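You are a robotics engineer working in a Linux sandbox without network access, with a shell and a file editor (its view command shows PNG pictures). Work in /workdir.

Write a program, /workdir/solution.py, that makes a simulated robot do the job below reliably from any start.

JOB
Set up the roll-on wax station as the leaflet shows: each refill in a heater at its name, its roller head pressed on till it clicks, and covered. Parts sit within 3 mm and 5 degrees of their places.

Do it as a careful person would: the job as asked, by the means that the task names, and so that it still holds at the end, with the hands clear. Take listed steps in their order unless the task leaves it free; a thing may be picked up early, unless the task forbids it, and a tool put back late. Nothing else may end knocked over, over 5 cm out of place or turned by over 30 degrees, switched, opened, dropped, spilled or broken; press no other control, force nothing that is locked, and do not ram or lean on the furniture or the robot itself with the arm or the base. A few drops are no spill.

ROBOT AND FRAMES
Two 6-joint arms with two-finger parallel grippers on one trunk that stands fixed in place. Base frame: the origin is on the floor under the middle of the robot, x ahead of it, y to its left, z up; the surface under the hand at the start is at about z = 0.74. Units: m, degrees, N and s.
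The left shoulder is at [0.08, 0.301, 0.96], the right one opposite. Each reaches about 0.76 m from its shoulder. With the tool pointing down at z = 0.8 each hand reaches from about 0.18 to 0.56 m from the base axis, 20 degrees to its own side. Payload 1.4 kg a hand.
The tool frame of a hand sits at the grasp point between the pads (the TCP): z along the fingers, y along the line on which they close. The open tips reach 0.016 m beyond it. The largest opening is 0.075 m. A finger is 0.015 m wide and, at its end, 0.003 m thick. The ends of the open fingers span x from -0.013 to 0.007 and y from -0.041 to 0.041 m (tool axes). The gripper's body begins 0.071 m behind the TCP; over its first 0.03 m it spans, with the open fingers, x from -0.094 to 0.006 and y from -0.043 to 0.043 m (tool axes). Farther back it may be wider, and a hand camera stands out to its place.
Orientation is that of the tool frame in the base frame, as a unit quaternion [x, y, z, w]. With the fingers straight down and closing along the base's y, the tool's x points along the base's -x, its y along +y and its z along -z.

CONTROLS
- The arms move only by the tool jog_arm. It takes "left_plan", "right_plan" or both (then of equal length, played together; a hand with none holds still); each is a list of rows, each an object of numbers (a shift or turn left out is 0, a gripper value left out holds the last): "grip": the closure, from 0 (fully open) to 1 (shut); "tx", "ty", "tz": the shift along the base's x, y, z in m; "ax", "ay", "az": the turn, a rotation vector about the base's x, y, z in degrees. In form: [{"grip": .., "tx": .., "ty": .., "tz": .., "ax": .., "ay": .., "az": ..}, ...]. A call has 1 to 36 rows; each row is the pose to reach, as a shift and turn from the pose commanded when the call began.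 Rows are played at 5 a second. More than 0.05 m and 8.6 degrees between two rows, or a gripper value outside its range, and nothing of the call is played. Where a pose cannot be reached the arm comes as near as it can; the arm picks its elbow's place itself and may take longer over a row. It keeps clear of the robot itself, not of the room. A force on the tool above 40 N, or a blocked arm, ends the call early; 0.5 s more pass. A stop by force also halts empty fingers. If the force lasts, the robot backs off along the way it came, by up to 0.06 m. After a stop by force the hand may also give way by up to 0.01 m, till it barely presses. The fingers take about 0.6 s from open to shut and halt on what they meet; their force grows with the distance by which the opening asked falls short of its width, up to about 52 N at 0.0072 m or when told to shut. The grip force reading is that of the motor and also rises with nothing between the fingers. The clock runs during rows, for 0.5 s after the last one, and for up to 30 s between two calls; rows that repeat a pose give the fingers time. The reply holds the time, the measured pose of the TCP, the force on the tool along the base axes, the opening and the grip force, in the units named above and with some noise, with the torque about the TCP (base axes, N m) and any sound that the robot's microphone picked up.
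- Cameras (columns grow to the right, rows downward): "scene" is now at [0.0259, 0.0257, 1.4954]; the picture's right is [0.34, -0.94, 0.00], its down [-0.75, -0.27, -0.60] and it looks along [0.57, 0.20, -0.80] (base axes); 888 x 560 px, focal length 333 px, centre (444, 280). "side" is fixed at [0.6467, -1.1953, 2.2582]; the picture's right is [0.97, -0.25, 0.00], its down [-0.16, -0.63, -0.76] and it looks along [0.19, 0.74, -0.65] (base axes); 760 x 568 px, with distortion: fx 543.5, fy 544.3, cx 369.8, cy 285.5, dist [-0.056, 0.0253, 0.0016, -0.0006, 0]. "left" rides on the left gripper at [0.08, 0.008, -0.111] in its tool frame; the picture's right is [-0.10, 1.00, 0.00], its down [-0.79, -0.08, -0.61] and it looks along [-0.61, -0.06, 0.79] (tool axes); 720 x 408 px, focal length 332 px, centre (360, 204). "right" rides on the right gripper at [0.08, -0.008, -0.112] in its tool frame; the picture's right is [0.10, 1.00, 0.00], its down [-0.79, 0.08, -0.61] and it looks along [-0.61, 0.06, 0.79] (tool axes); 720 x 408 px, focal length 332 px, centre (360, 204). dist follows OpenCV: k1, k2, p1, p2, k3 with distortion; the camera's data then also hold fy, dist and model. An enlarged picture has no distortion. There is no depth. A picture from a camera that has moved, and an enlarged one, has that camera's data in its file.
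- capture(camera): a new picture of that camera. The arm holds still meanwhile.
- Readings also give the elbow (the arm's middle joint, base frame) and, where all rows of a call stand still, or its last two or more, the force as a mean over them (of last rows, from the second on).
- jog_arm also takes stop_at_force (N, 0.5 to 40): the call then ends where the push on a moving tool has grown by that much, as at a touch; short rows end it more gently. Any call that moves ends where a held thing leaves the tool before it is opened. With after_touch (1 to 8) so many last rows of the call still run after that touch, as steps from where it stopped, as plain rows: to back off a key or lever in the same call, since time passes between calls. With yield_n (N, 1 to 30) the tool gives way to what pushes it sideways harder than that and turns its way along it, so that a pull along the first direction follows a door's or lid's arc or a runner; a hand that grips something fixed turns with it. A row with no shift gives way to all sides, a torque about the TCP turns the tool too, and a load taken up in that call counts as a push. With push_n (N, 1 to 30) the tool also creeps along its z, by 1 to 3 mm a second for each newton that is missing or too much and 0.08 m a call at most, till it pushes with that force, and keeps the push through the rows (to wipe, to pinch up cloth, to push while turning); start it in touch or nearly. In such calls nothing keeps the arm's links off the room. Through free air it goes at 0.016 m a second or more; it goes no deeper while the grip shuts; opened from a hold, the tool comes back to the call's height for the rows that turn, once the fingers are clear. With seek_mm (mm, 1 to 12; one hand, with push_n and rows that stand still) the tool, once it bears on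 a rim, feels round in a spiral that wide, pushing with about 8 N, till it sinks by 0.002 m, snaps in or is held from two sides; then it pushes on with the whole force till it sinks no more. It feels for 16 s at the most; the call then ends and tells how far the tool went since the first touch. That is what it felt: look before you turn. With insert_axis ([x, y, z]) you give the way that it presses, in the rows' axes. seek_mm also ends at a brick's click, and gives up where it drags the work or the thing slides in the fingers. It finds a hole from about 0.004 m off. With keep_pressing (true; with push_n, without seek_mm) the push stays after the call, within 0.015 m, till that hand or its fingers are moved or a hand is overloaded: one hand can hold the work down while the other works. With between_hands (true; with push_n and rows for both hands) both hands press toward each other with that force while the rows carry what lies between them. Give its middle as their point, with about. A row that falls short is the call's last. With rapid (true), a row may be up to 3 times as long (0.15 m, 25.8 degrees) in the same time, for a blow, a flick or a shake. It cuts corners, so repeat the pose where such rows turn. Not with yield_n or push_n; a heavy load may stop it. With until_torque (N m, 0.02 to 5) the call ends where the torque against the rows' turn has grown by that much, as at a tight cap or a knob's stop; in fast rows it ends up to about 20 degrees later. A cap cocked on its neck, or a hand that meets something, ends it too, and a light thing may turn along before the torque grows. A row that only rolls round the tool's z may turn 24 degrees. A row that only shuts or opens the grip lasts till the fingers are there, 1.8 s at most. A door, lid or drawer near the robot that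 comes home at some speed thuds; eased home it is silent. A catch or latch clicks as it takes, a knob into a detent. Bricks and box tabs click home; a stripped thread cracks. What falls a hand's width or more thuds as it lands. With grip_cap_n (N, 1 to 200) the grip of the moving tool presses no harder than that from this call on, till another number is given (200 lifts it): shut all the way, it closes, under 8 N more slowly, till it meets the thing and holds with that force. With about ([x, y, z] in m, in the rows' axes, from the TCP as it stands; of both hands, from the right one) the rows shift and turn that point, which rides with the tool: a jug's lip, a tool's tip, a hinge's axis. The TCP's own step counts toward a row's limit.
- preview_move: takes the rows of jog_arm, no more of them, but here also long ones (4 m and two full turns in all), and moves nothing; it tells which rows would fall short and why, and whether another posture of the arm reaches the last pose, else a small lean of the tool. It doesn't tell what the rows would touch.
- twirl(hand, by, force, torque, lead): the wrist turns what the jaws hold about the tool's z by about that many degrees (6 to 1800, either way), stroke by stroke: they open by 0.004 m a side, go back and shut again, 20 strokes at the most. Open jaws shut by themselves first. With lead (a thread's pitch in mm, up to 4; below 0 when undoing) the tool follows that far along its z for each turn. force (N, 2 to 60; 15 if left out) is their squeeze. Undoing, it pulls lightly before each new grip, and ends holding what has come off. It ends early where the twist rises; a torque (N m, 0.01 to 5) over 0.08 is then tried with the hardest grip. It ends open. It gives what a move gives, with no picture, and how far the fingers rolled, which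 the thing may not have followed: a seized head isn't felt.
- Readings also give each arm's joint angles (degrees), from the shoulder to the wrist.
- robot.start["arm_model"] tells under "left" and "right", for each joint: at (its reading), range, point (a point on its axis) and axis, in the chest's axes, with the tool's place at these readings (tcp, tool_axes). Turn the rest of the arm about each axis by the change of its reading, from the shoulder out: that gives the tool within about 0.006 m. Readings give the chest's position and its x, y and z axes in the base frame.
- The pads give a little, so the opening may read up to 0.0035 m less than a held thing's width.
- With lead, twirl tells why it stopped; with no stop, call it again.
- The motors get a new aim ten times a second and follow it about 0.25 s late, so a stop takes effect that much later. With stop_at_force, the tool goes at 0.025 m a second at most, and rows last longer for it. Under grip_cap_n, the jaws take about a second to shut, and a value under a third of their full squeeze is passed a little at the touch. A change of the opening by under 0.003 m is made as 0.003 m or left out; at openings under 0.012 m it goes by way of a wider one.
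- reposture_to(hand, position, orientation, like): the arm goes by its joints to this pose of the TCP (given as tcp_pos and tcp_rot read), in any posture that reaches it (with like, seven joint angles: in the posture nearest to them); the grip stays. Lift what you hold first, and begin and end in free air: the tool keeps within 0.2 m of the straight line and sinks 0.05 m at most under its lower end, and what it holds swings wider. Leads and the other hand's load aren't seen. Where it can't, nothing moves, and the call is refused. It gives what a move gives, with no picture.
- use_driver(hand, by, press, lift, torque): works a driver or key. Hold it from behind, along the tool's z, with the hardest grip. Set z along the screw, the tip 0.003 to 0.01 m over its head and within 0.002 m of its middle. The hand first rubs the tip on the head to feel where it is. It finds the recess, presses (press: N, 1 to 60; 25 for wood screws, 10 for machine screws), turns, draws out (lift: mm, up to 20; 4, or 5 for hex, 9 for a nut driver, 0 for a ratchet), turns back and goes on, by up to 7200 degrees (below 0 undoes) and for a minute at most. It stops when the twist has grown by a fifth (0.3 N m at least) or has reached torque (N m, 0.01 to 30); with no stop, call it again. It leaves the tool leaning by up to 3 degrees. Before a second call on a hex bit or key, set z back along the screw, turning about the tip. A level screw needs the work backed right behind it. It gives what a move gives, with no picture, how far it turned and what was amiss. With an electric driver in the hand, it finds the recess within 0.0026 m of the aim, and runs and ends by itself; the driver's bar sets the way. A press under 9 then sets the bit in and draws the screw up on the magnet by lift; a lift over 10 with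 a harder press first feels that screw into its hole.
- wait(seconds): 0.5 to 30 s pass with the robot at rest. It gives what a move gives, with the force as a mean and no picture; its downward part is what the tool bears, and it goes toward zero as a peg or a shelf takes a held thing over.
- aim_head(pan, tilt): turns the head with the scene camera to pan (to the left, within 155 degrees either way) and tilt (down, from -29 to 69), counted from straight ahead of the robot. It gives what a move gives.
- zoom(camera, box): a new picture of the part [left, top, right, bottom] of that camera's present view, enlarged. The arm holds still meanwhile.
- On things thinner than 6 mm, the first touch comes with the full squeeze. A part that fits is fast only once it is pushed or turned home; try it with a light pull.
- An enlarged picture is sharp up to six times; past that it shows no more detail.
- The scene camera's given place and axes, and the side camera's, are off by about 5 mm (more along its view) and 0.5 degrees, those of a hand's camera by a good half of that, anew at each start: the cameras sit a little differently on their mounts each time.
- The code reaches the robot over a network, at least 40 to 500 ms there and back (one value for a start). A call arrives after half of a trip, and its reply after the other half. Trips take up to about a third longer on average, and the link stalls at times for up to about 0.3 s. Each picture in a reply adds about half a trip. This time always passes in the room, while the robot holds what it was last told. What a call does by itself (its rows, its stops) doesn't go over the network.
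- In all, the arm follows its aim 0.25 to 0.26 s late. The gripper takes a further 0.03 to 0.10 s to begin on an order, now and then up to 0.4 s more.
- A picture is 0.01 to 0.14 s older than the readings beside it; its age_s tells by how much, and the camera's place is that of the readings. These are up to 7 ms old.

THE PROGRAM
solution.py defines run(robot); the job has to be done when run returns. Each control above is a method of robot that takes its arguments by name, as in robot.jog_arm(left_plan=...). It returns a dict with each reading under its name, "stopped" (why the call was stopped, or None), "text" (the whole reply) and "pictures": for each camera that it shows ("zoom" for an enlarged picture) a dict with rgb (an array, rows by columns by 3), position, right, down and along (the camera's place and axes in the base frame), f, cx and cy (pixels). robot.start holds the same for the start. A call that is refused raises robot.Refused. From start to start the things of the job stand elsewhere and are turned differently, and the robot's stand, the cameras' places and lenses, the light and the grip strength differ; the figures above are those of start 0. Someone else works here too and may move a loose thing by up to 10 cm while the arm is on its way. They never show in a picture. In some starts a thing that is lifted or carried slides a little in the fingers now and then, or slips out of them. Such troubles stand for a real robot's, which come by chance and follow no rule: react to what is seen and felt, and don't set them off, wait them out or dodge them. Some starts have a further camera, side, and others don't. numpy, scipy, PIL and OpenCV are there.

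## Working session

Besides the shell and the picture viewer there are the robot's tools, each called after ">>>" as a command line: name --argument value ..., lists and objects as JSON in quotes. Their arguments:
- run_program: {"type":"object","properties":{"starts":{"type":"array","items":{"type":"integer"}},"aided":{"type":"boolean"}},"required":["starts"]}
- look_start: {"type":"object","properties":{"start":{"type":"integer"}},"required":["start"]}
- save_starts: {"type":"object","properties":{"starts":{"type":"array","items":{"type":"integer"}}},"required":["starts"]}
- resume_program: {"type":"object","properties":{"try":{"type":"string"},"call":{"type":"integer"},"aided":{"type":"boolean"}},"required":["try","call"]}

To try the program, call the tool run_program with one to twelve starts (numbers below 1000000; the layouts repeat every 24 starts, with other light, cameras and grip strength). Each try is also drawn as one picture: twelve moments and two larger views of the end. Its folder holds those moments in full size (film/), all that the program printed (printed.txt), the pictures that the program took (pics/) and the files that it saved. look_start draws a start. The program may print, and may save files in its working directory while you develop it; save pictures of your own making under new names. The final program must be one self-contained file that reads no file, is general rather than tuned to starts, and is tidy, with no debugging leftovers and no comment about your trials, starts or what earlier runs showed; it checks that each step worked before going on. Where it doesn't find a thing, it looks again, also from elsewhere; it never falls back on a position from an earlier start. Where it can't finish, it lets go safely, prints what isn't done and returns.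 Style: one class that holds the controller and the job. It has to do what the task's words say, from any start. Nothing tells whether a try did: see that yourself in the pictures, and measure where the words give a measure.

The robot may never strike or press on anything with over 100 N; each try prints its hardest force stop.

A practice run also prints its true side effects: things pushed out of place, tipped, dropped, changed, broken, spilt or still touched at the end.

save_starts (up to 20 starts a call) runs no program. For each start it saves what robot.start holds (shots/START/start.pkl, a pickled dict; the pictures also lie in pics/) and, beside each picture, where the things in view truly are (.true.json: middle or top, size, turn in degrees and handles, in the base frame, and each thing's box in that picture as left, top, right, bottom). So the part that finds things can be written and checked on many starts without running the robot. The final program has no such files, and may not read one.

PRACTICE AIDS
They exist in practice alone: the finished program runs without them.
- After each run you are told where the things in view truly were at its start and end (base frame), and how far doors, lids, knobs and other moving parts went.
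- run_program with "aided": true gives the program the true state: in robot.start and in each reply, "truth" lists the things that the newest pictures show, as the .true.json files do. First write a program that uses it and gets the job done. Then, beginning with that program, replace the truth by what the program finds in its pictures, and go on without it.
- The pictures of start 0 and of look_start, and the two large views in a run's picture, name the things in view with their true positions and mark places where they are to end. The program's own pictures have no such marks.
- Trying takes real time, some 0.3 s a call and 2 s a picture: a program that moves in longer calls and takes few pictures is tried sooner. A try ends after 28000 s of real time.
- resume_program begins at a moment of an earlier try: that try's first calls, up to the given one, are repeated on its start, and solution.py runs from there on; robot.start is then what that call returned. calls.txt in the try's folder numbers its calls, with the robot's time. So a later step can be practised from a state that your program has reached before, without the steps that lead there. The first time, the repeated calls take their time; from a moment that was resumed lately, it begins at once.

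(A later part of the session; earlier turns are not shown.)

```bash
cd /workdir && ls src dev runs && wc -l src/*
```

```text
dev:
L0.pkl
__pycache__
bundle.py
bundle2.py
collect_survey.py
dim.json
ed.py
fkfit.py
fkfit2.py
fkfit3.py
fkfit4.py
fr.py
gripview.py
kinfit.py
ld.py
lib0.py
ls.py
mk.py
mont.py
off0.py
off1.pkl
off1.py
off2.py
off3.py
off4.py
off5.py
off6.py
off7.py
off8.py
resume.txt
show.py
tail.py
vis0.py
wax.py
x0.py
x1.py

runs:
002_start0
004_start0
005_start0
005_start27
006_start0
006_start27
007_start0
008_start0
009_start1
010_start0
010_start2
010_start3
010_start30
010_start31
010_start32
010_start33
010_start34
010_start35
010_start4
010_start5
011_start0
012_start0
012_start2
012_start4
013_start0
013_start2
013_start4
014_start0
014_start2
014_start4
015_start0
016_start0

src:
a_geometry.py
b_arm.py
c_shapes.py
d_picture.py
e_0class.py
e_filter.py
e_seeing.py
f_motion.py
g_plan.py
h_job.py
i_insert.py
j_run.py
   84 src/a_geometry.py
   90 src/b_arm.py
  168 src/c_shapes.py
  207 src/d_picture.py
   21 src/e_0class.py
   81 src/e_filter.py
  231 src/e_seeing.py
  196 src/f_motion.py
  104 src/g_plan.py
   71 src/h_job.py
   63 src/i_insert.py
   88 src/j_run.py
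 1404 total
```

```bash
cd /workdir/src && cat a_geometry.py b_arm.py c_shapes.py
```

```text
"""Sets up the roll-on wax station in the leaflet's order: sleeves, refills, roller heads, covers.

The hand cameras match edge models of the parts. A Kalman filter turns the matches into the places of
the parts and into corrections for the soft arms. Lengths are in metres, model drawings in millimetres.
"""
from functools import lru_cache
from types import SimpleNamespace as Record

import cv2
import numpy as np
from numpy import radians
from numpy.linalg import inv, norm
from scipy.spatial import ConvexHull
from scipy.spatial.transform import Rotation

MM = 0.001
TABLE = 0.74
UP = np.array([0.0, 0.0, 1.0])


# Rigid motions as 4 x 4 matrices; leading array dimensions broadcast.

def pose(rotation=np.eye(3), place=(0, 0, 0)):
    rotation, place = np.asarray(rotation), np.asarray(place, float)
    out = np.zeros(np.broadcast_shapes(rotation.shape[:-2], place.shape[:-1]) + (4, 4))
    out[..., :3, :3], out[..., :3, 3], out[..., 3, 3] = rotation, place, 1
    return out


def shift(x, y, z):
    return pose(place=np.stack(np.broadcast_arrays(x, y, z), -1))


def turn(axis, angle):
    angle = np.asarray(angle, float)
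    out = np.zeros(angle.shape + (4, 4))
    i, j = (axis + 1) % 3, (axis + 2) % 3
    out[..., 3, 3] = out[..., axis, axis] = 1
    out[..., i, i] = out[..., j, j] = np.cos(angle)
    out[..., j, i], out[..., i, j] = np.sin(angle), -np.sin(angle)
    return out


def twist(motion):
    """The pose of a shift and a rotation vector."""
    motion = np.asarray(motion, float)
    rotation = Rotation.from_rotvec(motion[..., 3:].reshape(-1, 3)).as_matrix()
    return pose(rotation.reshape(motion.shape[:-1] + (3, 3)), motion[..., :3])


def untwist(frame):
    vector = Rotation.from_matrix(frame[..., :3, :3].reshape(-1, 3, 3)).as_rotvec()
    return np.concatenate([frame[..., :3, 3], vector.reshape(frame.shape[:-2] + (3,))], -1)


def offset(frame, origin):
    """The shift and the turn, in base axes, that lead from origin to frame."""
    rotation = frame[..., :3, :3] @ origin[..., :3, :3].swapaxes(-1, -2)
    return untwist(pose(rotation, frame[..., :3, 3] - origin[..., :3, 3]))


def between(start, end, share):
    motion = twist(np.asarray(share)[..., None] * offset(end, start))
    return pose(motion[..., :3, :3] @ start[:3, :3], start[:3, 3] + motion[..., :3, 3])


def adjoint(frame):
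    rotation = frame[:3, :3]
    return np.block([[rotation, np.cross(frame[:3, 3], rotation.T).T], [np.zeros((3, 3)), rotation]])


def apply(frame, points):
    return points @ frame[..., :3, :3].swapaxes(-1, -2) + frame[..., None, :3, 3]


def unit(vectors):
    return vectors / (norm(vectors, axis=-1, keepdims=True) + 1e-12)


def spread(length, angle):
    """Covariance of a pose from its standard deviations in mm and degrees."""
    return np.diag(np.r_[np.ones(3) * length * MM, np.ones(3) * radians(angle)] ** 2)


# The arm, in the frame of its shoulder. With all six joints at zero the tool points down.

AXES = (2, 1, 1, 1, 0, 2)
LINKS = shift(*np.transpose([(0, 0, 0), (0.02, 0, 0), (0, 0, 0.264), (0.245, 0, 0.06), (0, 0, -0.074), (0, 0, 0)]))
DOWN = turn(1, np.pi)
TOOL = shift(-0.044, 0, -0.1663) @ DOWN
LOWEST, HIGHEST = radians([(-140, -88, -88, -178, -88, -118), (140, 118, 85, -2, 88, 118)])
MASSES = ((1, (0, 0, 0.13), 0.9), (2, (0.12, 0, 0.04), 1.0), (3, (0, 0, -0.04), 0.45), (4, (0, 0, -0.01), 0.4),
          (5, (0, 0, -0.08), 0.75))
FRICTION = radians([0.33, 1.0, 0.5, 0.5, 0.4, 0.4])
STIFFNESS = np.array([80.0, 80.0, 80.0, 10.0, 10.0, 10.0])
OPENING = 0.075

# Where the arm truly is differs from its readings by joint offsets, sag under its weight, backlash,
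# a remainder that changes with every move, and the seat of the shoulder: means and deviations.
ARM_ERROR = np.r_[np.zeros(6), radians([0, 0.03, 0, 0.5, 0.5, 0]), radians([-0.17, 0, 0, -0.03, -0.03, -0.08]),
                  np.zeros(12)]
ARM_DOUBT = np.r_[radians([0.8, 0.8, 0.8, 2.8, 2.2, 2.2]), radians([0, 0.025, 0.08, 0.35, 0.35, 0]),
                  radians([0.06, 0.05, 0.04, 0.06, 0.06, 0.05]), radians([0.05, 0.05, 0.07, 0.1, 0.1, 0.1]),
                  0.012, 0.005, 0.005, radians([0.3, 0.8, 0.3])]
REMAINDER = slice(18, 24)


def frames(joints):
    """The frames of the six links and of the tool."""
    out = [np.eye(4)]
    for j, axis in enumerate(AXES):
        out.append(out[-1] @ LINKS[j] @ turn(axis, joints[..., j]))
    return out[1:] + [out[-1] @ TOOL]


def forward(joints):
    return frames(joints)[-1]


def inverse(tool):
    """The joint angles for a tool pose, and their distance from the limits (negative: out of reach)."""
    wrist = tool @ inv(TOOL)
    x, y, z = np.moveaxis(wrist[..., :3, 3], -1, 0)
    swing = np.arctan2(y, x)
    local = turn(2, -swing) @ wrist
    pitch = np.arctan2(local[..., 0, 2], local[..., 2, 2])
    side = -np.arcsin(np.clip(local[..., 1, 2], -1, 1))
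    roll = np.arctan2(local[..., 1, 0], local[..., 1, 1])
    out, up = np.hypot(x, y) - 0.02 + 0.074 * np.sin(pitch), z + 0.074 * np.cos(pitch)
    upper, fore = 0.264, np.hypot(0.245, 0.06)
    bend = np.arccos(np.clip((out ** 2 + up ** 2 - upper ** 2 - fore ** 2) / (2 * upper * fore), -1, 1))
    shoulder = np.arctan2(out, up) - np.arctan2(fore * np.sin(bend), upper + fore * np.cos(bend))
    elbow = bend - np.arctan2(0.245, 0.06)
    joints = np.stack([swing, shoulder, elbow, pitch - shoulder - elbow, side, roll], -1)
    return joints, np.minimum(np.minimum(joints - LOWEST, HIGHEST - joints).min(-1), bend / 2 - 0.1)


def torques(links, point, force):
    """What a force at a point asks of each joint."""
    return np.stack([(link[..., :3, axis] * np.cross(point - link[..., :3, 3], force)).sum(-1)
                     for link, axis in zip(links, AXES)], -1)


def deviation(joints, lag, error):
    """How far the links stand from where the motors read them."""
    links = frames(joints)
    weight = sum(torques(links, links[j][..., :3, :] @ np.r_[place, 1], -9.8 * mass * UP) * (np.arange(6) <= j)
                 for j, place, mass in MASSES)
    backlash = np.clip(lag / FRICTION, -1, 1)
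    return error[..., :6] + error[..., 6:12] * weight + error[..., 12:18] * backlash + error[..., REMAINDER]


@lru_cache(64)
def hand_balls(opening):
    """Balls (x, y, z, radius) in the tool frame that cover the fingers, the gripper and the camera."""
    profile = ((16, -1, 3, 2), (8, -8, 4, 2), (0, -15, 5, 3), (-10, -25, 8, 3), (-21, -36, 11, 4), (-33, -48, 17, 4),
               (-44, -63, 22, 4), (-53, -92, 26, 5))
    balls = [(x, side * (opening / MM / 2 + y), z, 0) for z, edge, thickness, count in profile
             for x in np.linspace(edge, 7, count) for y in (0, thickness) for side in (1, -1)]
    balls += [(x, y, -74, 15) for x in (-81, -56, -31, -5) for y in (-32, 0, 32)]
    balls += [(-78, 0, -92, 20)] + [(-44, 0, z, 31) for z in (-105, -135, -165)]
    balls += [(x, 0, -112, 11) for x in (-5, 15, 35, 55)] + [(85, 0, -121, 22)]
    return np.array(balls) * MM


def arm_balls(links):
    """Centres and radii of balls that cover the upper arm, the forearm and the wrist."""
    spec = ([(1, (0, 0, z), 0.042) for z in (0.06, 0.13, 0.2, 0.264)]
            + [(2, (x, 0, 0.06), 0.036) for x in (0.05, 0.1, 0.15, 0.2, 0.245)]
            + [(3, (x, 0, -0.074), 0.034) for x in (0.035, 0.07)] + [(3, (0.03, 0, -0.03), 0.034)])
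    centres = np.stack([links[j][..., :3, :] @ np.r_[place, 1] for j, place, _ in spec], -2)
    return centres, np.array([radius for _, _, radius in spec])


# The things, drawn as convex solids and flat marks. Each stands on the middle of its foot.

def ring(length, width, radius, z, x=0, y=0, facets=3):
    """A rounded rectangle at the height z."""
    angle = (np.arange(4)[:, None] + np.linspace(0, 1, facets + 1 if radius else 1)) * np.pi / 2
    signs = np.array([[[1], [-1], [-1], [1]], [[1], [1], [-1], [-1]]])
    return np.stack([x + signs[0] * (length / 2 - radius) + radius * np.cos(angle),
                     y + signs[1] * (width / 2 - radius) + radius * np.sin(angle), z + 0 * angle], -1).reshape(-1, 3)


def disc(radius, z, x=0, y=0, facets=16):
    angle = np.arange(facets) * 2 * np.pi / facets
    return np.stack([x + radius * np.cos(angle), y + radius * np.sin(angle), z + 0 * angle], -1)


def facing(outline):
    return unit(np.cross(outline - outline.mean(0), np.roll(outline, -1, 0) - outline).sum(0))


def solid_edges(rings):
    """Start, end and the two faces' normals of each edge of the solid that the rings span."""
    here = np.array(rings, float)
    ahead = np.roll(here, -1, 1)
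    walls = unit(np.cross(ahead[1:] - here[:-1], here[1:] - ahead[:-1]))
    foot, top = (np.broadcast_to(normal, here[:1].shape) for normal in (-facing(here[0]), facing(here[-1])))
    faces = np.concatenate([foot, walls, top])
    return np.concatenate([np.stack([here, ahead, faces[:-1], faces[1:]], 2).reshape(-1, 4, 3),
                           np.stack([here[:-1], here[1:], walls, np.roll(walls, 1, 1)], 2).reshape(-1, 4, 3)])


def mark_edges(outline):
    normal = np.broadcast_to(facing(outline), outline.shape)
    return np.stack([outline, np.roll(outline, -1, 0), normal, normal], 1)


def hull(corners):
    return np.unique(ConvexHull(corners).equations.round(6), axis=0)


def box(low, high):
    low, high = np.array(low, float), np.array(high, float)
    return pose(place=(low + high) / 2), (high - low) / 2


def model(solids, marks=(), step=2.0, rests=((0, 0),), symmetric=True, boxes=None, clarity=0.85):
    """Edge points, hulls and bounds of a thing; rests are the (axis, angle) of the ways it can lie."""
    edges = np.concatenate([solid_edges(solid) for solid in solids] + [mark_edges(mark) for mark in marks])
    run = edges[:, 1] - edges[:, 0]
    counts = np.maximum(np.round(norm(run, axis=1) / step), norm(run, axis=1) > 0.5).astype(int)
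    edge = np.repeat(np.arange(len(edges)), counts)
    along = np.concatenate([(np.arange(count) + 0.5) / count for count in counts if count])
    normals = edges[edge, 2:]
    bend = (normals[:, 0] * normals[:, 1]).sum(1)
    pieces = [np.reshape(solid, (-1, 3)) * MM for solid in solids]
    corners = np.vstack(pieces)
    frame, half = box(corners.min(0), corners.max(0))
    grid = np.reshape(np.meshgrid(*[np.linspace(-size, size, int(size / 0.012) + 2) for size in half]), (3, -1)).T
    lying = [turn(2, radians(yaw)) @ turn(axis, radians(angle)) for axis, angle in rests
             for yaw in np.arange(0, 180 if symmetric and angle % 180 == 0 else 360, 7.5)]
    return Record(points=(edges[edge, 0] + along[:, None] * run[edge]) * MM, tangents=unit(run)[edge], normals=normals,
                  sharp=(bend < 0.6) | (edge >= len(edges) - sum(map(len, marks))), step=step * MM,
                  hulls=[hull(piece) for piece in pieces], corners=corners, middle=frame[:3, 3], half=half,
                  boxes=boxes or [(frame, half)], skin=frame[:3, 3] + grid, lying=np.array(lying), clarity=clarity)


def on_both_faces(outline):
    """Stands an outline that was drawn flat on the two wide faces, at its z from the middle."""
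    return [outline[:, [0, 2, 1]] * [-side, side, 1] for side in (1, -1)]


def head_model(top, roller, clarity=0.85):
    return model([[ring(48.6, 24.6, 2.3, z) for z in (0, 8.2)], [ring(49.2, 25.1, 2.3, z) for z in (8.2, 11.4)],
                  [ring(length, 16.3, 0, z) for length, z in ((40.6, 11.4), (40.6, 16.9), (top, 23.6))],
                  [disc(5.5, x, 0, 24.4)[:, [2, 0, 1]] for x in (-roller / 2, roller / 2)]],
                 [ring(37, 16, 0, 0)[::-1]], 1.2, ((0, 0), (0, 108), (0, 126), (0, 143), (1, 90)), clarity=clarity)


@lru_cache(64)
def finger_model(opening):
    """The two fingers in the tool's frame, and the hulls behind which they and their rails hide things."""
    half = opening / MM / 2
    shape = model([[ring(5.9 - edge, thickness, 0, z, (5.9 + edge) / 2, side * (half + thickness / 2))
                    for z, edge, thickness in ((-11.6, -26.4, 7.5), (14.3, -3.5, 2.8))] for side in (1, -1)], step=1.0)
    real = shape.points[:, 2] > -11.5 * MM
    shape.points, shape.tangents, shape.normals = shape.points[real], shape.tangents[real], shape.normals[real]
    shape.sharp = np.zeros(real.sum(), bool)
    outline = ((15, -4, 3.5), (-50, -92, 28), (-70, -92, 28))
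    shape.hulls = []
    shape.screens = [hull(np.array([(x, side * (half + y), z) for z, edge, thickness in outline for x in (edge, 7)
                                    for y in (0, thickness)]) * MM) for side in (1, -1)]
    shape.screens.append(hull(np.vstack([ring(102, 150, 0, z, -42) for z in (-59, -100)]) * MM))
    return shape


BAYS = (-85, 0, 85)
ANY_SIDE = ((0, 0), (0, 90), (1, 90), (0, 180))
SHEET = shift(0, 0, 0.002) @ turn(0, radians(63))
SHAPES = {
    "dock": model([[ring(260, 96, 12, z, facets=6) for z in (0, 38)]],
                  [ring(60.5, 36.5, 0, 38, x, 6) for x in BAYS] + [disc(5.5, 38, x - 25, -30, 8) for x in BAYS],
                  3.0, symmetric=False),
    "board": model([[ring(270, 230, 0, z) for z in (0, 8)]], step=5.0),
    "leaflet": model([[apply(SHEET, ring(420, 297, 0, z, 0, 148.5)) for z in (-2, 0)]], step=6.0, symmetric=False,
                     boxes=[(SHEET @ shift(0, 0.1485, -0.06), np.array([0.21, 0.1485, 0.06]))]),
    "sleeve": model([[ring(59, 35, 5.8, z, facets=4) for z in (0, 100)]],
                    [ring(50.2, 26.2, 0, 100)] + on_both_faces(ring(13.4, 44, 2.3, 17.5, 0, 59.6, 2))
                    + on_both_faces(ring(44, 5.7, 0, 17.5, 0, 90)), rests=ANY_SIDE),
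    "refill": model([[ring(49 - 2 * cut, 25 - 2 * cut, 2.5 - cut / 2, z)
                      for cut, z in ((0, 0), (0, 109.4), (0.7, 111.1), (2.4, 111.8))],
                     [ring(36, 15, 1.3, z) for z in (111.8, 118.6)]], rests=ANY_SIDE[:3]),
    "wide head": head_model(39.7, 36, 0.77),
    "medium head": head_model(28, 24),
    "narrow head": head_model(16.6, 12),
    "cover": model([[ring(49, 25, 2.6, z) for z in (0, 23.7)]], step=1.5),
}

# Name: shape, how many there are, and the colour as redness and yellowness (None: white).
KINDS = {
    "dock": ("dock", 1, None),
    "leaflet": ("leaflet", 1, None),
    "board": ("board", 2, (-0.065, -0.07)),
    "honey refill": ("refill", 1, (0.25, 0.6)),
    "rose refill": ("refill", 1, (0.34, 0.0)),
    "aloe refill": ("refill", 1, (-0.3, 0.08)),
    "sleeve": ("sleeve", 3, None),
    "medium head": ("medium head", 1, (0.3, -0.33)),
    "narrow head": ("narrow head", 1, (-0.72, -0.32)),
    "cover": ("cover", 3, (0.08, -0.03)),
    "wide head": ("wide head", 1, None),
}
FITTINGS = ("dock", "leaflet", "board")

# How each part is handled (mm): the heights where the pads may go, the squeeze (N), the seat's height on the
# thing below, how far it slides in, how far above the seat it may be let go, the opening that it has to find,
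# and whether it goes into that opening (1) or is the opening (-1).
HANDLING = {
    "sleeve": Record(zones=(84, 50, 16), squeeze=25, seat=14, depth=24, drop=2, mouth=(60.5, 36.5), sense=1,
                     lean=(5, 8)),
    "refill": Record(zones=(102, 60), squeeze=25, seat=12, depth=88, drop=10, mouth=(50.2, 26.2), sense=1, lean=(5, 9)),
    "head": Record(zones=(7,), squeeze=30, seat=111.8, depth=7, drop=0, mouth=(37, 16), sense=-1, lean=(5, 11)),
    "cover": Record(zones=(10,), squeeze=10, seat=11.4, depth=12, drop=1, mouth=(41.5, 17.3), sense=-1, lean=(5, 5)),
}
STACKS = (("sleeve", "honey refill", "wide head", "cover"), ("sleeve", "rose refill", "medium head", "cover"),
          ("sleeve", "aloe refill", "narrow head", "cover"))
ROOM = [box((0.2, -1, 0), (1.2, 1, TABLE)), box((-0.3, -0.6, 0.6), (0.16, 0.6, 0.86)),
        box((0.25, -1, 1.38), (1.2, 1, 1.5))]
UNSEEN = [box((0.24, -0.7, TABLE), (0.8, 0.7, 0.88)), box((0.66, -0.7, TABLE), (1.2, 0.7, 1.02))]


def handling(kind):
    return HANDLING[kind.split()[-1]]


@lru_cache(16)
def grasps(kind):
    """Tool poses in the part's frame, their widths, and for each the grasp that is its twin by a half turn."""
    zones, tilts = np.array(handling(kind).zones) * MM, radians(np.arange(-180, 180, 5))
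    quarter, zone, tilt = np.reshape(np.meshgrid(np.arange(4), zones, tilts, indexing="ij"), (3, -1))
    tools = shift(0, 0, zone) @ turn(2, quarter * np.pi / 2) @ turn(1, -tilt) @ DOWN @ shift(-MM, 0, -0.009)
    widths = 2 * SHAPES[KINDS[kind][0]].half[1 - quarter.astype(int) % 2]
    return Record(tools=tools, widths=widths, twins=np.roll(np.arange(len(tools)), len(tools) // 2))


def grasp_distances(kind, tool):
    """How unlike each of the grasps is to this tool pose in the part's frame; 1 is a clearly different one."""
    return norm(offset(grasps(kind).tools, tool) / np.repeat([0.02, radians(15)], 3), axis=1)
```

```bash
cd /workdir/src && cat d_picture.py e_0class.py e_filter.py
```

```text
# Matching the models to pictures. A view is a thing's pose in the camera's frame.

def camera_pose(data):
    left, _, right = np.linalg.svd(np.transpose([data["right"], data["down"], data["along"]]))
    return pose(left @ right, data["position"])


def lens_of(data):
    return Record(focal=data["f"], centre=np.array([data["cx"], data["cy"]]) - 0.5,
                  size=np.array(data["rgb"].shape[1::-1]))


def make_picture(data):
    """A picture with its brightness, redness and yellowness on a logarithmic scale."""
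    mix = np.array([[0.3, 1.0, 0.4], [0.5, -1.0, 0.4], [0.2, 0.0, -0.8]], "f4")
    return Record(tone=cv2.GaussianBlur(np.log(data["rgb"].astype("f4") + 25) @ mix, (0, 0), 0.7), **vars(lens_of(data)))


def project(picture, points):
    return picture.focal * points[..., :2] / np.maximum(points[..., 2:], 0.01) + picture.centre


def within(picture, pixels, border=4):
    return ((pixels > border) & (pixels < picture.size - border)).all(-1)


def hidden(planes, eye, points, slack):
    """Which lines of sight pass through the convex hull."""
    near, far = planes[:, :3] @ eye + planes[:, 3] + slack, points @ planes[:, :3].T + planes[:, 3] + slack
    crossing = near / (near - far + 1e-12)
    enters, leaves = np.where(near > 0, crossing, 0).max(1), np.where(far > 0, crossing, 1).min(1)
    return ~((near > 0) & (far > 0)).any(1) & (enters < leaves)


def own_edges(shape, view):
    """The edge points that would show with nothing else in the way."""
    eye = -view[:3, 3] @ view[:3, :3]
    turned = (unit(eye - shape.points)[:, None] * shape.normals).sum(2)
    index = np.flatnonzero((turned.prod(1) < 0) | (shape.sharp & (turned.min(1) > 0.1)))
    if len(shape.hulls) > 1:
        for planes in shape.hulls:
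            index = index[~hidden(planes, eye, shape.points[index], 0.2 * MM)]
    return index


def unblocked(points, blockers):
    """Which points, given in the camera's frame, lie behind none of the (hulls, view) blockers."""
    free = np.ones(len(points), bool)
    for hulls, view in blockers:
        back = inv(view)
        for planes in hulls:
            free &= ~hidden(planes, back[:3, 3], apply(back, points), -0.8 * MM)
    return free


def trace(picture, shape, view, index):
    """Edge points in the camera's frame, their pixels and the directions across the edges."""
    points, tangents = apply(view, shape.points[index]), shape.tangents[index] @ view[:3, :3].T
    along = unit(tangents[:, :2] - points[:, :2] / points[:, 2:] * tangents[:, 2:])
    return points, project(picture, points), along[:, ::-1] * [1, -1]


def profiles(picture, pixels, across, reach):
    """Places and strengths of the picture's edges on short lines across the model's edges."""
    steps = np.arange(-reach - 2, reach + 3)
    tone = 0
    for aside in (-1.5, 0, 1.5):
        line = ((pixels + aside * across[:, ::-1] * [1, -1])[:, None] + steps[:, None] * across[:, None]).astype("f4")
        tone = tone + cv2.remap(picture.tone, line, None, cv2.INTER_LINEAR, borderMode=cv2.BORDER_REPLICATE) / 3
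    slope = norm(tone[:, 2:] - tone[:, :-2], axis=2)
    before, here, after = slope[:, :-2], slope[:, 1:-1], slope[:, 2:]
    peak = (here > before) & (here >= after) & (here > 0.02)
    places = steps[2:-2] + peak * 0.5 * (before - after) / np.minimum(before - 2 * here + after, -1e-9)
    return places, peak * here ** 2 / (here ** 2 + 0.06 ** 2) * (0.5 + 0.5 * here / (here + 0.25))


def match(picture, shape, view, leeway, expected, doubt, blockers):
    """Fits a shape to the edges, from within leeway of view, with a prior (expected, doubt) on its pose."""
    prior, draws = inv(doubt), np.random.default_rng(0).normal(0, 1.3, (6, 1500))
    grain = max(1, 0.3 * MM * picture.focal / apply(view, shape.middle[None])[0, 2])
    for stage, width in enumerate(grain * np.array([2.5, 2.5, 1.5, 1.0, 0.9])):
        if stage < 3:
            every = own_edges(shape, view)
            points = apply(view, shape.points[every])
            index = every[within(picture, project(picture, points)) & unblocked(points, blockers)]
            if len(index) < 20:
                return None
        points, pixels, across = trace(picture, shape, view, index)
        pull = np.c_[across, -(across * points[:, :2]).sum(1) / points[:, 2]] * picture.focal / points[:, 2:]
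        pull = pull @ view[:3, :3]
        slopes = np.c_[pull, np.cross(shape.points[index], pull)]
        if stage == 0:
            trials = np.linalg.cholesky(leeway) @ draws
            moves = slopes @ trials
            if moves.std() > 1.5:
                reach = int(min(3 * moves.std() + 3, 40 * grain))
                merit = cv2.GaussianBlur(profiles(picture, pixels, across, reach)[1], (0, 1), 1 + moves.std() / 8)
                found = np.take_along_axis(merit, np.clip(np.rint(moves).astype(int) + reach, 0, 2 * reach), 1)
                view = view @ twist(trials[:, np.argmax(found.mean(0) * (1 - 0.004 * (draws ** 2).sum(0)))])
            continue
        places, strengths = profiles(picture, pixels, across, int(2.5 * width) + 2)
        worth = min(1, shape.step * picture.focal / points[:, 2].mean() / 5) / width ** 2
        astray, step = untwist(inv(expected) @ view), np.zeros(6)
        for _ in range(3):
            votes = strengths * np.exp(-0.5 * ((places - (slopes @ step)[:, None]) / width) ** 2)
            support = votes.sum(1) / (votes.sum(1) + 0.15)
            weighted = slopes.T * support * worth
            information = weighted @ slopes + prior
            step = np.linalg.solve(information, weighted @ ((votes * places).sum(1) / (votes.sum(1) + 1e-9))
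                                   - prior @ astray)
        view = view @ twist(step)
    astray = untwist(inv(expected) @ view)
    return Record(view=view, doubt=inv(information), support=support.mean() / shape.clarity, shown=len(index) / len(every),
                  merit=(support - 0.45).sum(), surprise=np.sqrt(astray @ prior @ astray), pixels=pixels, each=support)


def silhouette(picture, shape, view):
    """The mask of the pixels that a thing covers."""
    mask = np.zeros(picture.size[::-1], "u1")
    corners = apply(view, shape.corners)
    if corners[:, 2].min() > 0.01:
        outline = cv2.convexHull(np.rint(np.clip(project(picture, corners), -5000, 5000) * 8).astype("i4"))
        cv2.fillConvexPoly(mask, outline, 1, shift=3)
    return mask


def colour_map(picture, colour):
    """How well each pixel fits a colour. White things are grey and brighter than what lies around them."""
    tone = cv2.GaussianBlur(picture.tone, (0, 0), 1) - picture.neutral
    light, hue = tone[..., 0], tone[..., 1:]
    if colour is None:
        span = int(picture.focal * 0.2)
        around = cv2.morphologyEx(light, cv2.MORPH_OPEN, np.ones((span, span), "u1"))
        return np.clip(np.maximum(light - 0.1, light - around - 0.12) / 0.15, 0, 1) * (norm(hue, axis=2) < 0.055)
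    colour = np.array(colour, "f4")
    nearest = np.clip(hue @ colour / (colour @ colour), 0.8, 1.2)[..., None] * colour
    return np.exp(-0.5 * (norm(hue - nearest, axis=2) / (0.012 + 0.16 * norm(colour))) ** 2) * (light > -1.2)


def edge_maps(tone):
    """For eight directions, how clearly an edge runs across each near every pixel."""
    along_x, along_y = cv2.Sobel(tone, -1, 1, 0) / 4, cv2.Sobel(tone, -1, 0, 1) / 4
    xx, yy, xy = (cv2.GaussianBlur(product.sum(2), (0, 0), 0.6)
                  for product in (along_x ** 2, along_y ** 2, along_x * along_y))
    maps = [np.maximum((xx - yy) * np.cos(angle) + 2 * xy * np.sin(angle), 0) / (xx + yy + 0.12 ** 2)
            for angle in np.arange(8) * np.pi / 4]
    return np.array([cv2.GaussianBlur(layer.astype("f4") ** 2, (0, 0), 0.9) for layer in maps])


def sweep(picture, camera, shape, colour, seed):
    """The best places for a shape that lies somewhere under the seed pixel, over all the ways it can lie."""
    ray = unit(np.r_[seed - picture.centre, picture.focal])
    axes = Rotation.align_vectors([ray], [UP])[0].as_matrix()
    eye, heights = camera @ pose(axes), -apply(shape.lying, shape.corners - shape.middle)[..., 2].min(1)
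    if eye[2, 2] > -0.2:
        return []
    depths = (TABLE + 0.004 + heights - eye[2, 3]) / eye[2, 2]
    focal, reach, half = 27 * depths.min() / norm(shape.half), 18, 64
    close = Record(focal=focal, centre=np.full(2, half - 0.5), size=np.full(2, 2 * half))
    lenses = [np.c_[np.eye(3, 2) * f, np.r_[c, 1]] for f, c in ((picture.focal, picture.centre),
                                                                (3 * focal, np.full(2, 3 * half - 0.5)))]
    layers = cv2.warpPerspective(np.dstack([picture.tone, colour]), lenses[1] @ axes.T @ inv(lenses[0]),
                                 (6 * half, 6 * half), borderMode=cv2.BORDER_REPLICATE)
    layers = cv2.resize(layers, (2 * half, 2 * half), interpolation=cv2.INTER_AREA)
    maps = np.concatenate([edge_maps(layers[..., :3]), layers[None, ..., 3]])
    windows = np.lib.stride_tricks.sliding_window_view(maps, (2 * reach + 1,) * 2, (1, 2))
    found = []
    for lying, depth in zip(shape.lying, depths):
        view = shift(0, 0, depth) @ pose(eye[:3, :3].T) @ lying @ pose(place=-shape.middle)
        index = own_edges(shape, view)
        _, pixels, across = trace(close, shape, view, index[::len(index) // 70 + 1])
        layer = np.rint(np.arctan2(across[:, 1], across[:, 0]) * 8 / np.pi).astype(int) % 8
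        rim = project(close, apply(view, shape.skin))
        inner = np.vstack([pixels[::2], rim[::len(rim) // 20 + 1]])
        (u, v), (inner_u, inner_v) = (np.clip(np.rint(spots).astype(int) - reach, 0, 2 * (half - reach) - 1).T
                                      for spots in (pixels, half + 0.72 * (inner - half)))
        score = windows[layer, v, u].mean(0) * (0.1 + windows[8, inner_v, inner_u].mean(0))
        down, right = np.unravel_index(score.argmax(), score.shape)
        sight = eye[:3, :3] @ [right - reach, down - reach, focal]
        middle = eye[:3, 3] + sight * depth * eye[2, 2] / sight[2]
        found.append((score.max(), pose(place=middle) @ lying @ pose(place=-shape.middle)))
    best = []
    for score, place in sorted(found, key=lambda entry: -entry[0]):
        if all(norm(apply(place, shape.skin) - apply(other, shape.skin), axis=1).max() > 0.35 * norm(shape.half[:2])
               for other in best):
            best.append(place)
            if len(best) == 8:
                break
    return best


def distance(centres, radii, boxes):
    """For each row of balls, the least gap to any of the boxes."""
    gap = np.ones(len(centres))
    low, high = centres.min((0, 1)), centres.max((0, 1))
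    for frame, half in boxes:
        if norm(frame[:3, 3] - np.clip(frame[:3, 3], low, high)) < norm(half) + 0.1:
            beyond = abs((centres - frame[:3, 3]) @ frame[:3, :3]) - half
            outside = np.sqrt((np.maximum(beyond, 0) ** 2).sum(-1))
            gap = np.minimum(gap, (outside + np.minimum(beyond.max(-1), 0) - radii).min(-1))
    return gap


class Setback(Exception):
    """A step went otherwise than planned, and has to be looked at anew."""


class WaxStation:
    """Controller and job."""

    def __init__(self, robot):
        self.robot = robot
        self.covariance = np.zeros((0, 0))
        self.things, self.spare, self.stacks, self.seats, self.surveyed = [], [], ([], [], []), {}, False
        self.arms = [self.new_arm("left", 1), self.new_arm("right", -1)]

    def new_arm(self, name, side):
        start, base = self.robot.start, shift(0.06, 0.3 * side, 0.96)
        tool, data = self.read_tool(name, start), start["pictures"][name]
        joints = inverse(inv(base) @ tool)[0]
        rest = shift(0.2, 0.14 * side, 0.05) @ turn(2, radians(25 * side)) @ turn(1, radians(-15)) @ DOWN
        arm = Record(key=object(), name=name, side=side, base=base, joints=joints, command=joints.copy(),
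                     rest=inverse(rest)[0], error=ARM_ERROR.copy(), slots=self.new_slots(np.diag(ARM_DOUBT ** 2)),
                     opening=start[f"{name}_gripper_width"], load=None, mount=inv(tool) @ camera_pose(data), greys=[],
                     lens=lens_of(data))
        arm.camera = self.new_node(arm, arm.mount, spread(np.array([2, 2, 3]), 0.25))
        return arm

    # What is where

    def new_node(self, parent, local, doubt, **fields):
        """A frame that hangs on an arm, on another node or (None) on the table, with its place in the filter."""
        return Record(key=object(), parent=parent, local=local, slots=self.new_slots(doubt), **fields)

    def new_slots(self, doubt):
        first = len(self.covariance)
        self.covariance = np.pad(self.covariance, (0, len(doubt)))
        self.covariance[first:, first:] = doubt
        return np.arange(first, first + len(doubt))

    def other(self, arm):
        return self.arms[arm is self.arms[0]]

    @staticmethod
    def true_tool(arm, joints, lag=0, error=None):
        error = arm.error if error is None else error
        return arm.base @ twist(error[..., -6:]) @ forward(joints + deviation(joints, lag, error))

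    def where(self, node):
        if node is None:
            return np.eye(4)
        if node in self.arms:
            return self.true_tool(node, node.joints, node.command - node.joints)
        return self.where(node.parent) @ node.local

    def sensitivity(self, node):
        """How the node's pose, in its own axes, changes with the filter's state."""
        slopes = np.zeros((6, len(self.covariance)))
        if node in self.arms:
            nudged = self.true_tool(node, node.joints, node.command - node.joints,
                                    node.error + 1e-5 * np.eye(len(node.error)))
            slopes[:, node.slots] = untwist(inv(self.where(node)) @ nudged).T / 1e-5
        elif node is not None:
            slopes = adjoint(inv(node.local)) @ self.sensitivity(node.parent)
            slopes[:, node.slots] += np.eye(6)
        return slopes

    def relative(self, node, reference):
        """The node's pose seen from the reference, and its sensitivity."""
        view = inv(self.where(reference)) @ self.where(node)
        return view, self.sensitivity(node) - adjoint(inv(view)) @ self.sensitivity(reference)

    def absorb(self, node, reference, view, doubt, noise):
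        """Takes in that the node, give or take the noise, has this pose and doubt seen from the reference."""
        expected, slopes = self.relative(node, reference)
        shared = self.covariance @ slopes.T
        weight = inv(slopes @ shared + noise)
        wanted = view @ twist(-noise @ weight @ untwist(inv(expected) @ view))
        gain = shared @ inv(slopes @ shared + 1e-14 * np.eye(6))
        for _ in range(2):
            change = gain @ untwist(inv(self.where(node)) @ self.where(reference) @ wanted)
            for arm in self.arms:
                arm.error += change[arm.slots]
            for each in self.things + [arm.camera for arm in self.arms]:
                each.local = each.local @ twist(change[each.slots])
        self.covariance -= shared @ (weight - weight @ doubt @ weight) @ shared.T
        self.covariance = (self.covariance + self.covariance.T) / 2

    def assume(self, node, reference, view, noise):
        """Takes in a measured or known pose of the node."""
        expected, slopes = self.relative(node, reference)
        prior = slopes @ self.covariance @ slopes.T + 1e-14 * np.eye(6)
        doubt = inv(inv(prior) + inv(noise))
        self.absorb(node, reference, expected @ twist(doubt @ inv(noise) @ untwist(inv(expected) @ view)), doubt,
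                    1e-14 * np.eye(6))

    def put(self, thing, parent, local):
        """Forgets what was known of the thing's place, and gives it a new one."""
        thing.parent, thing.local = parent, local
        self.covariance[thing.slots] = self.covariance[:, thing.slots] = 0

    def wobble(self, thing, reference, length, angle):
        """The covariance of a thing that may be off by these mm and degrees along the reference's axes."""
        axes = adjoint(pose((inv(self.where(thing)) @ self.where(reference))[:3, :3], thing.shape.middle))
        return axes @ spread(np.array(length), np.array(angle)) @ axes.T

    def loosen(self, thing, doubt):
        self.covariance[np.ix_(thing.slots, thing.slots)] += doubt
```

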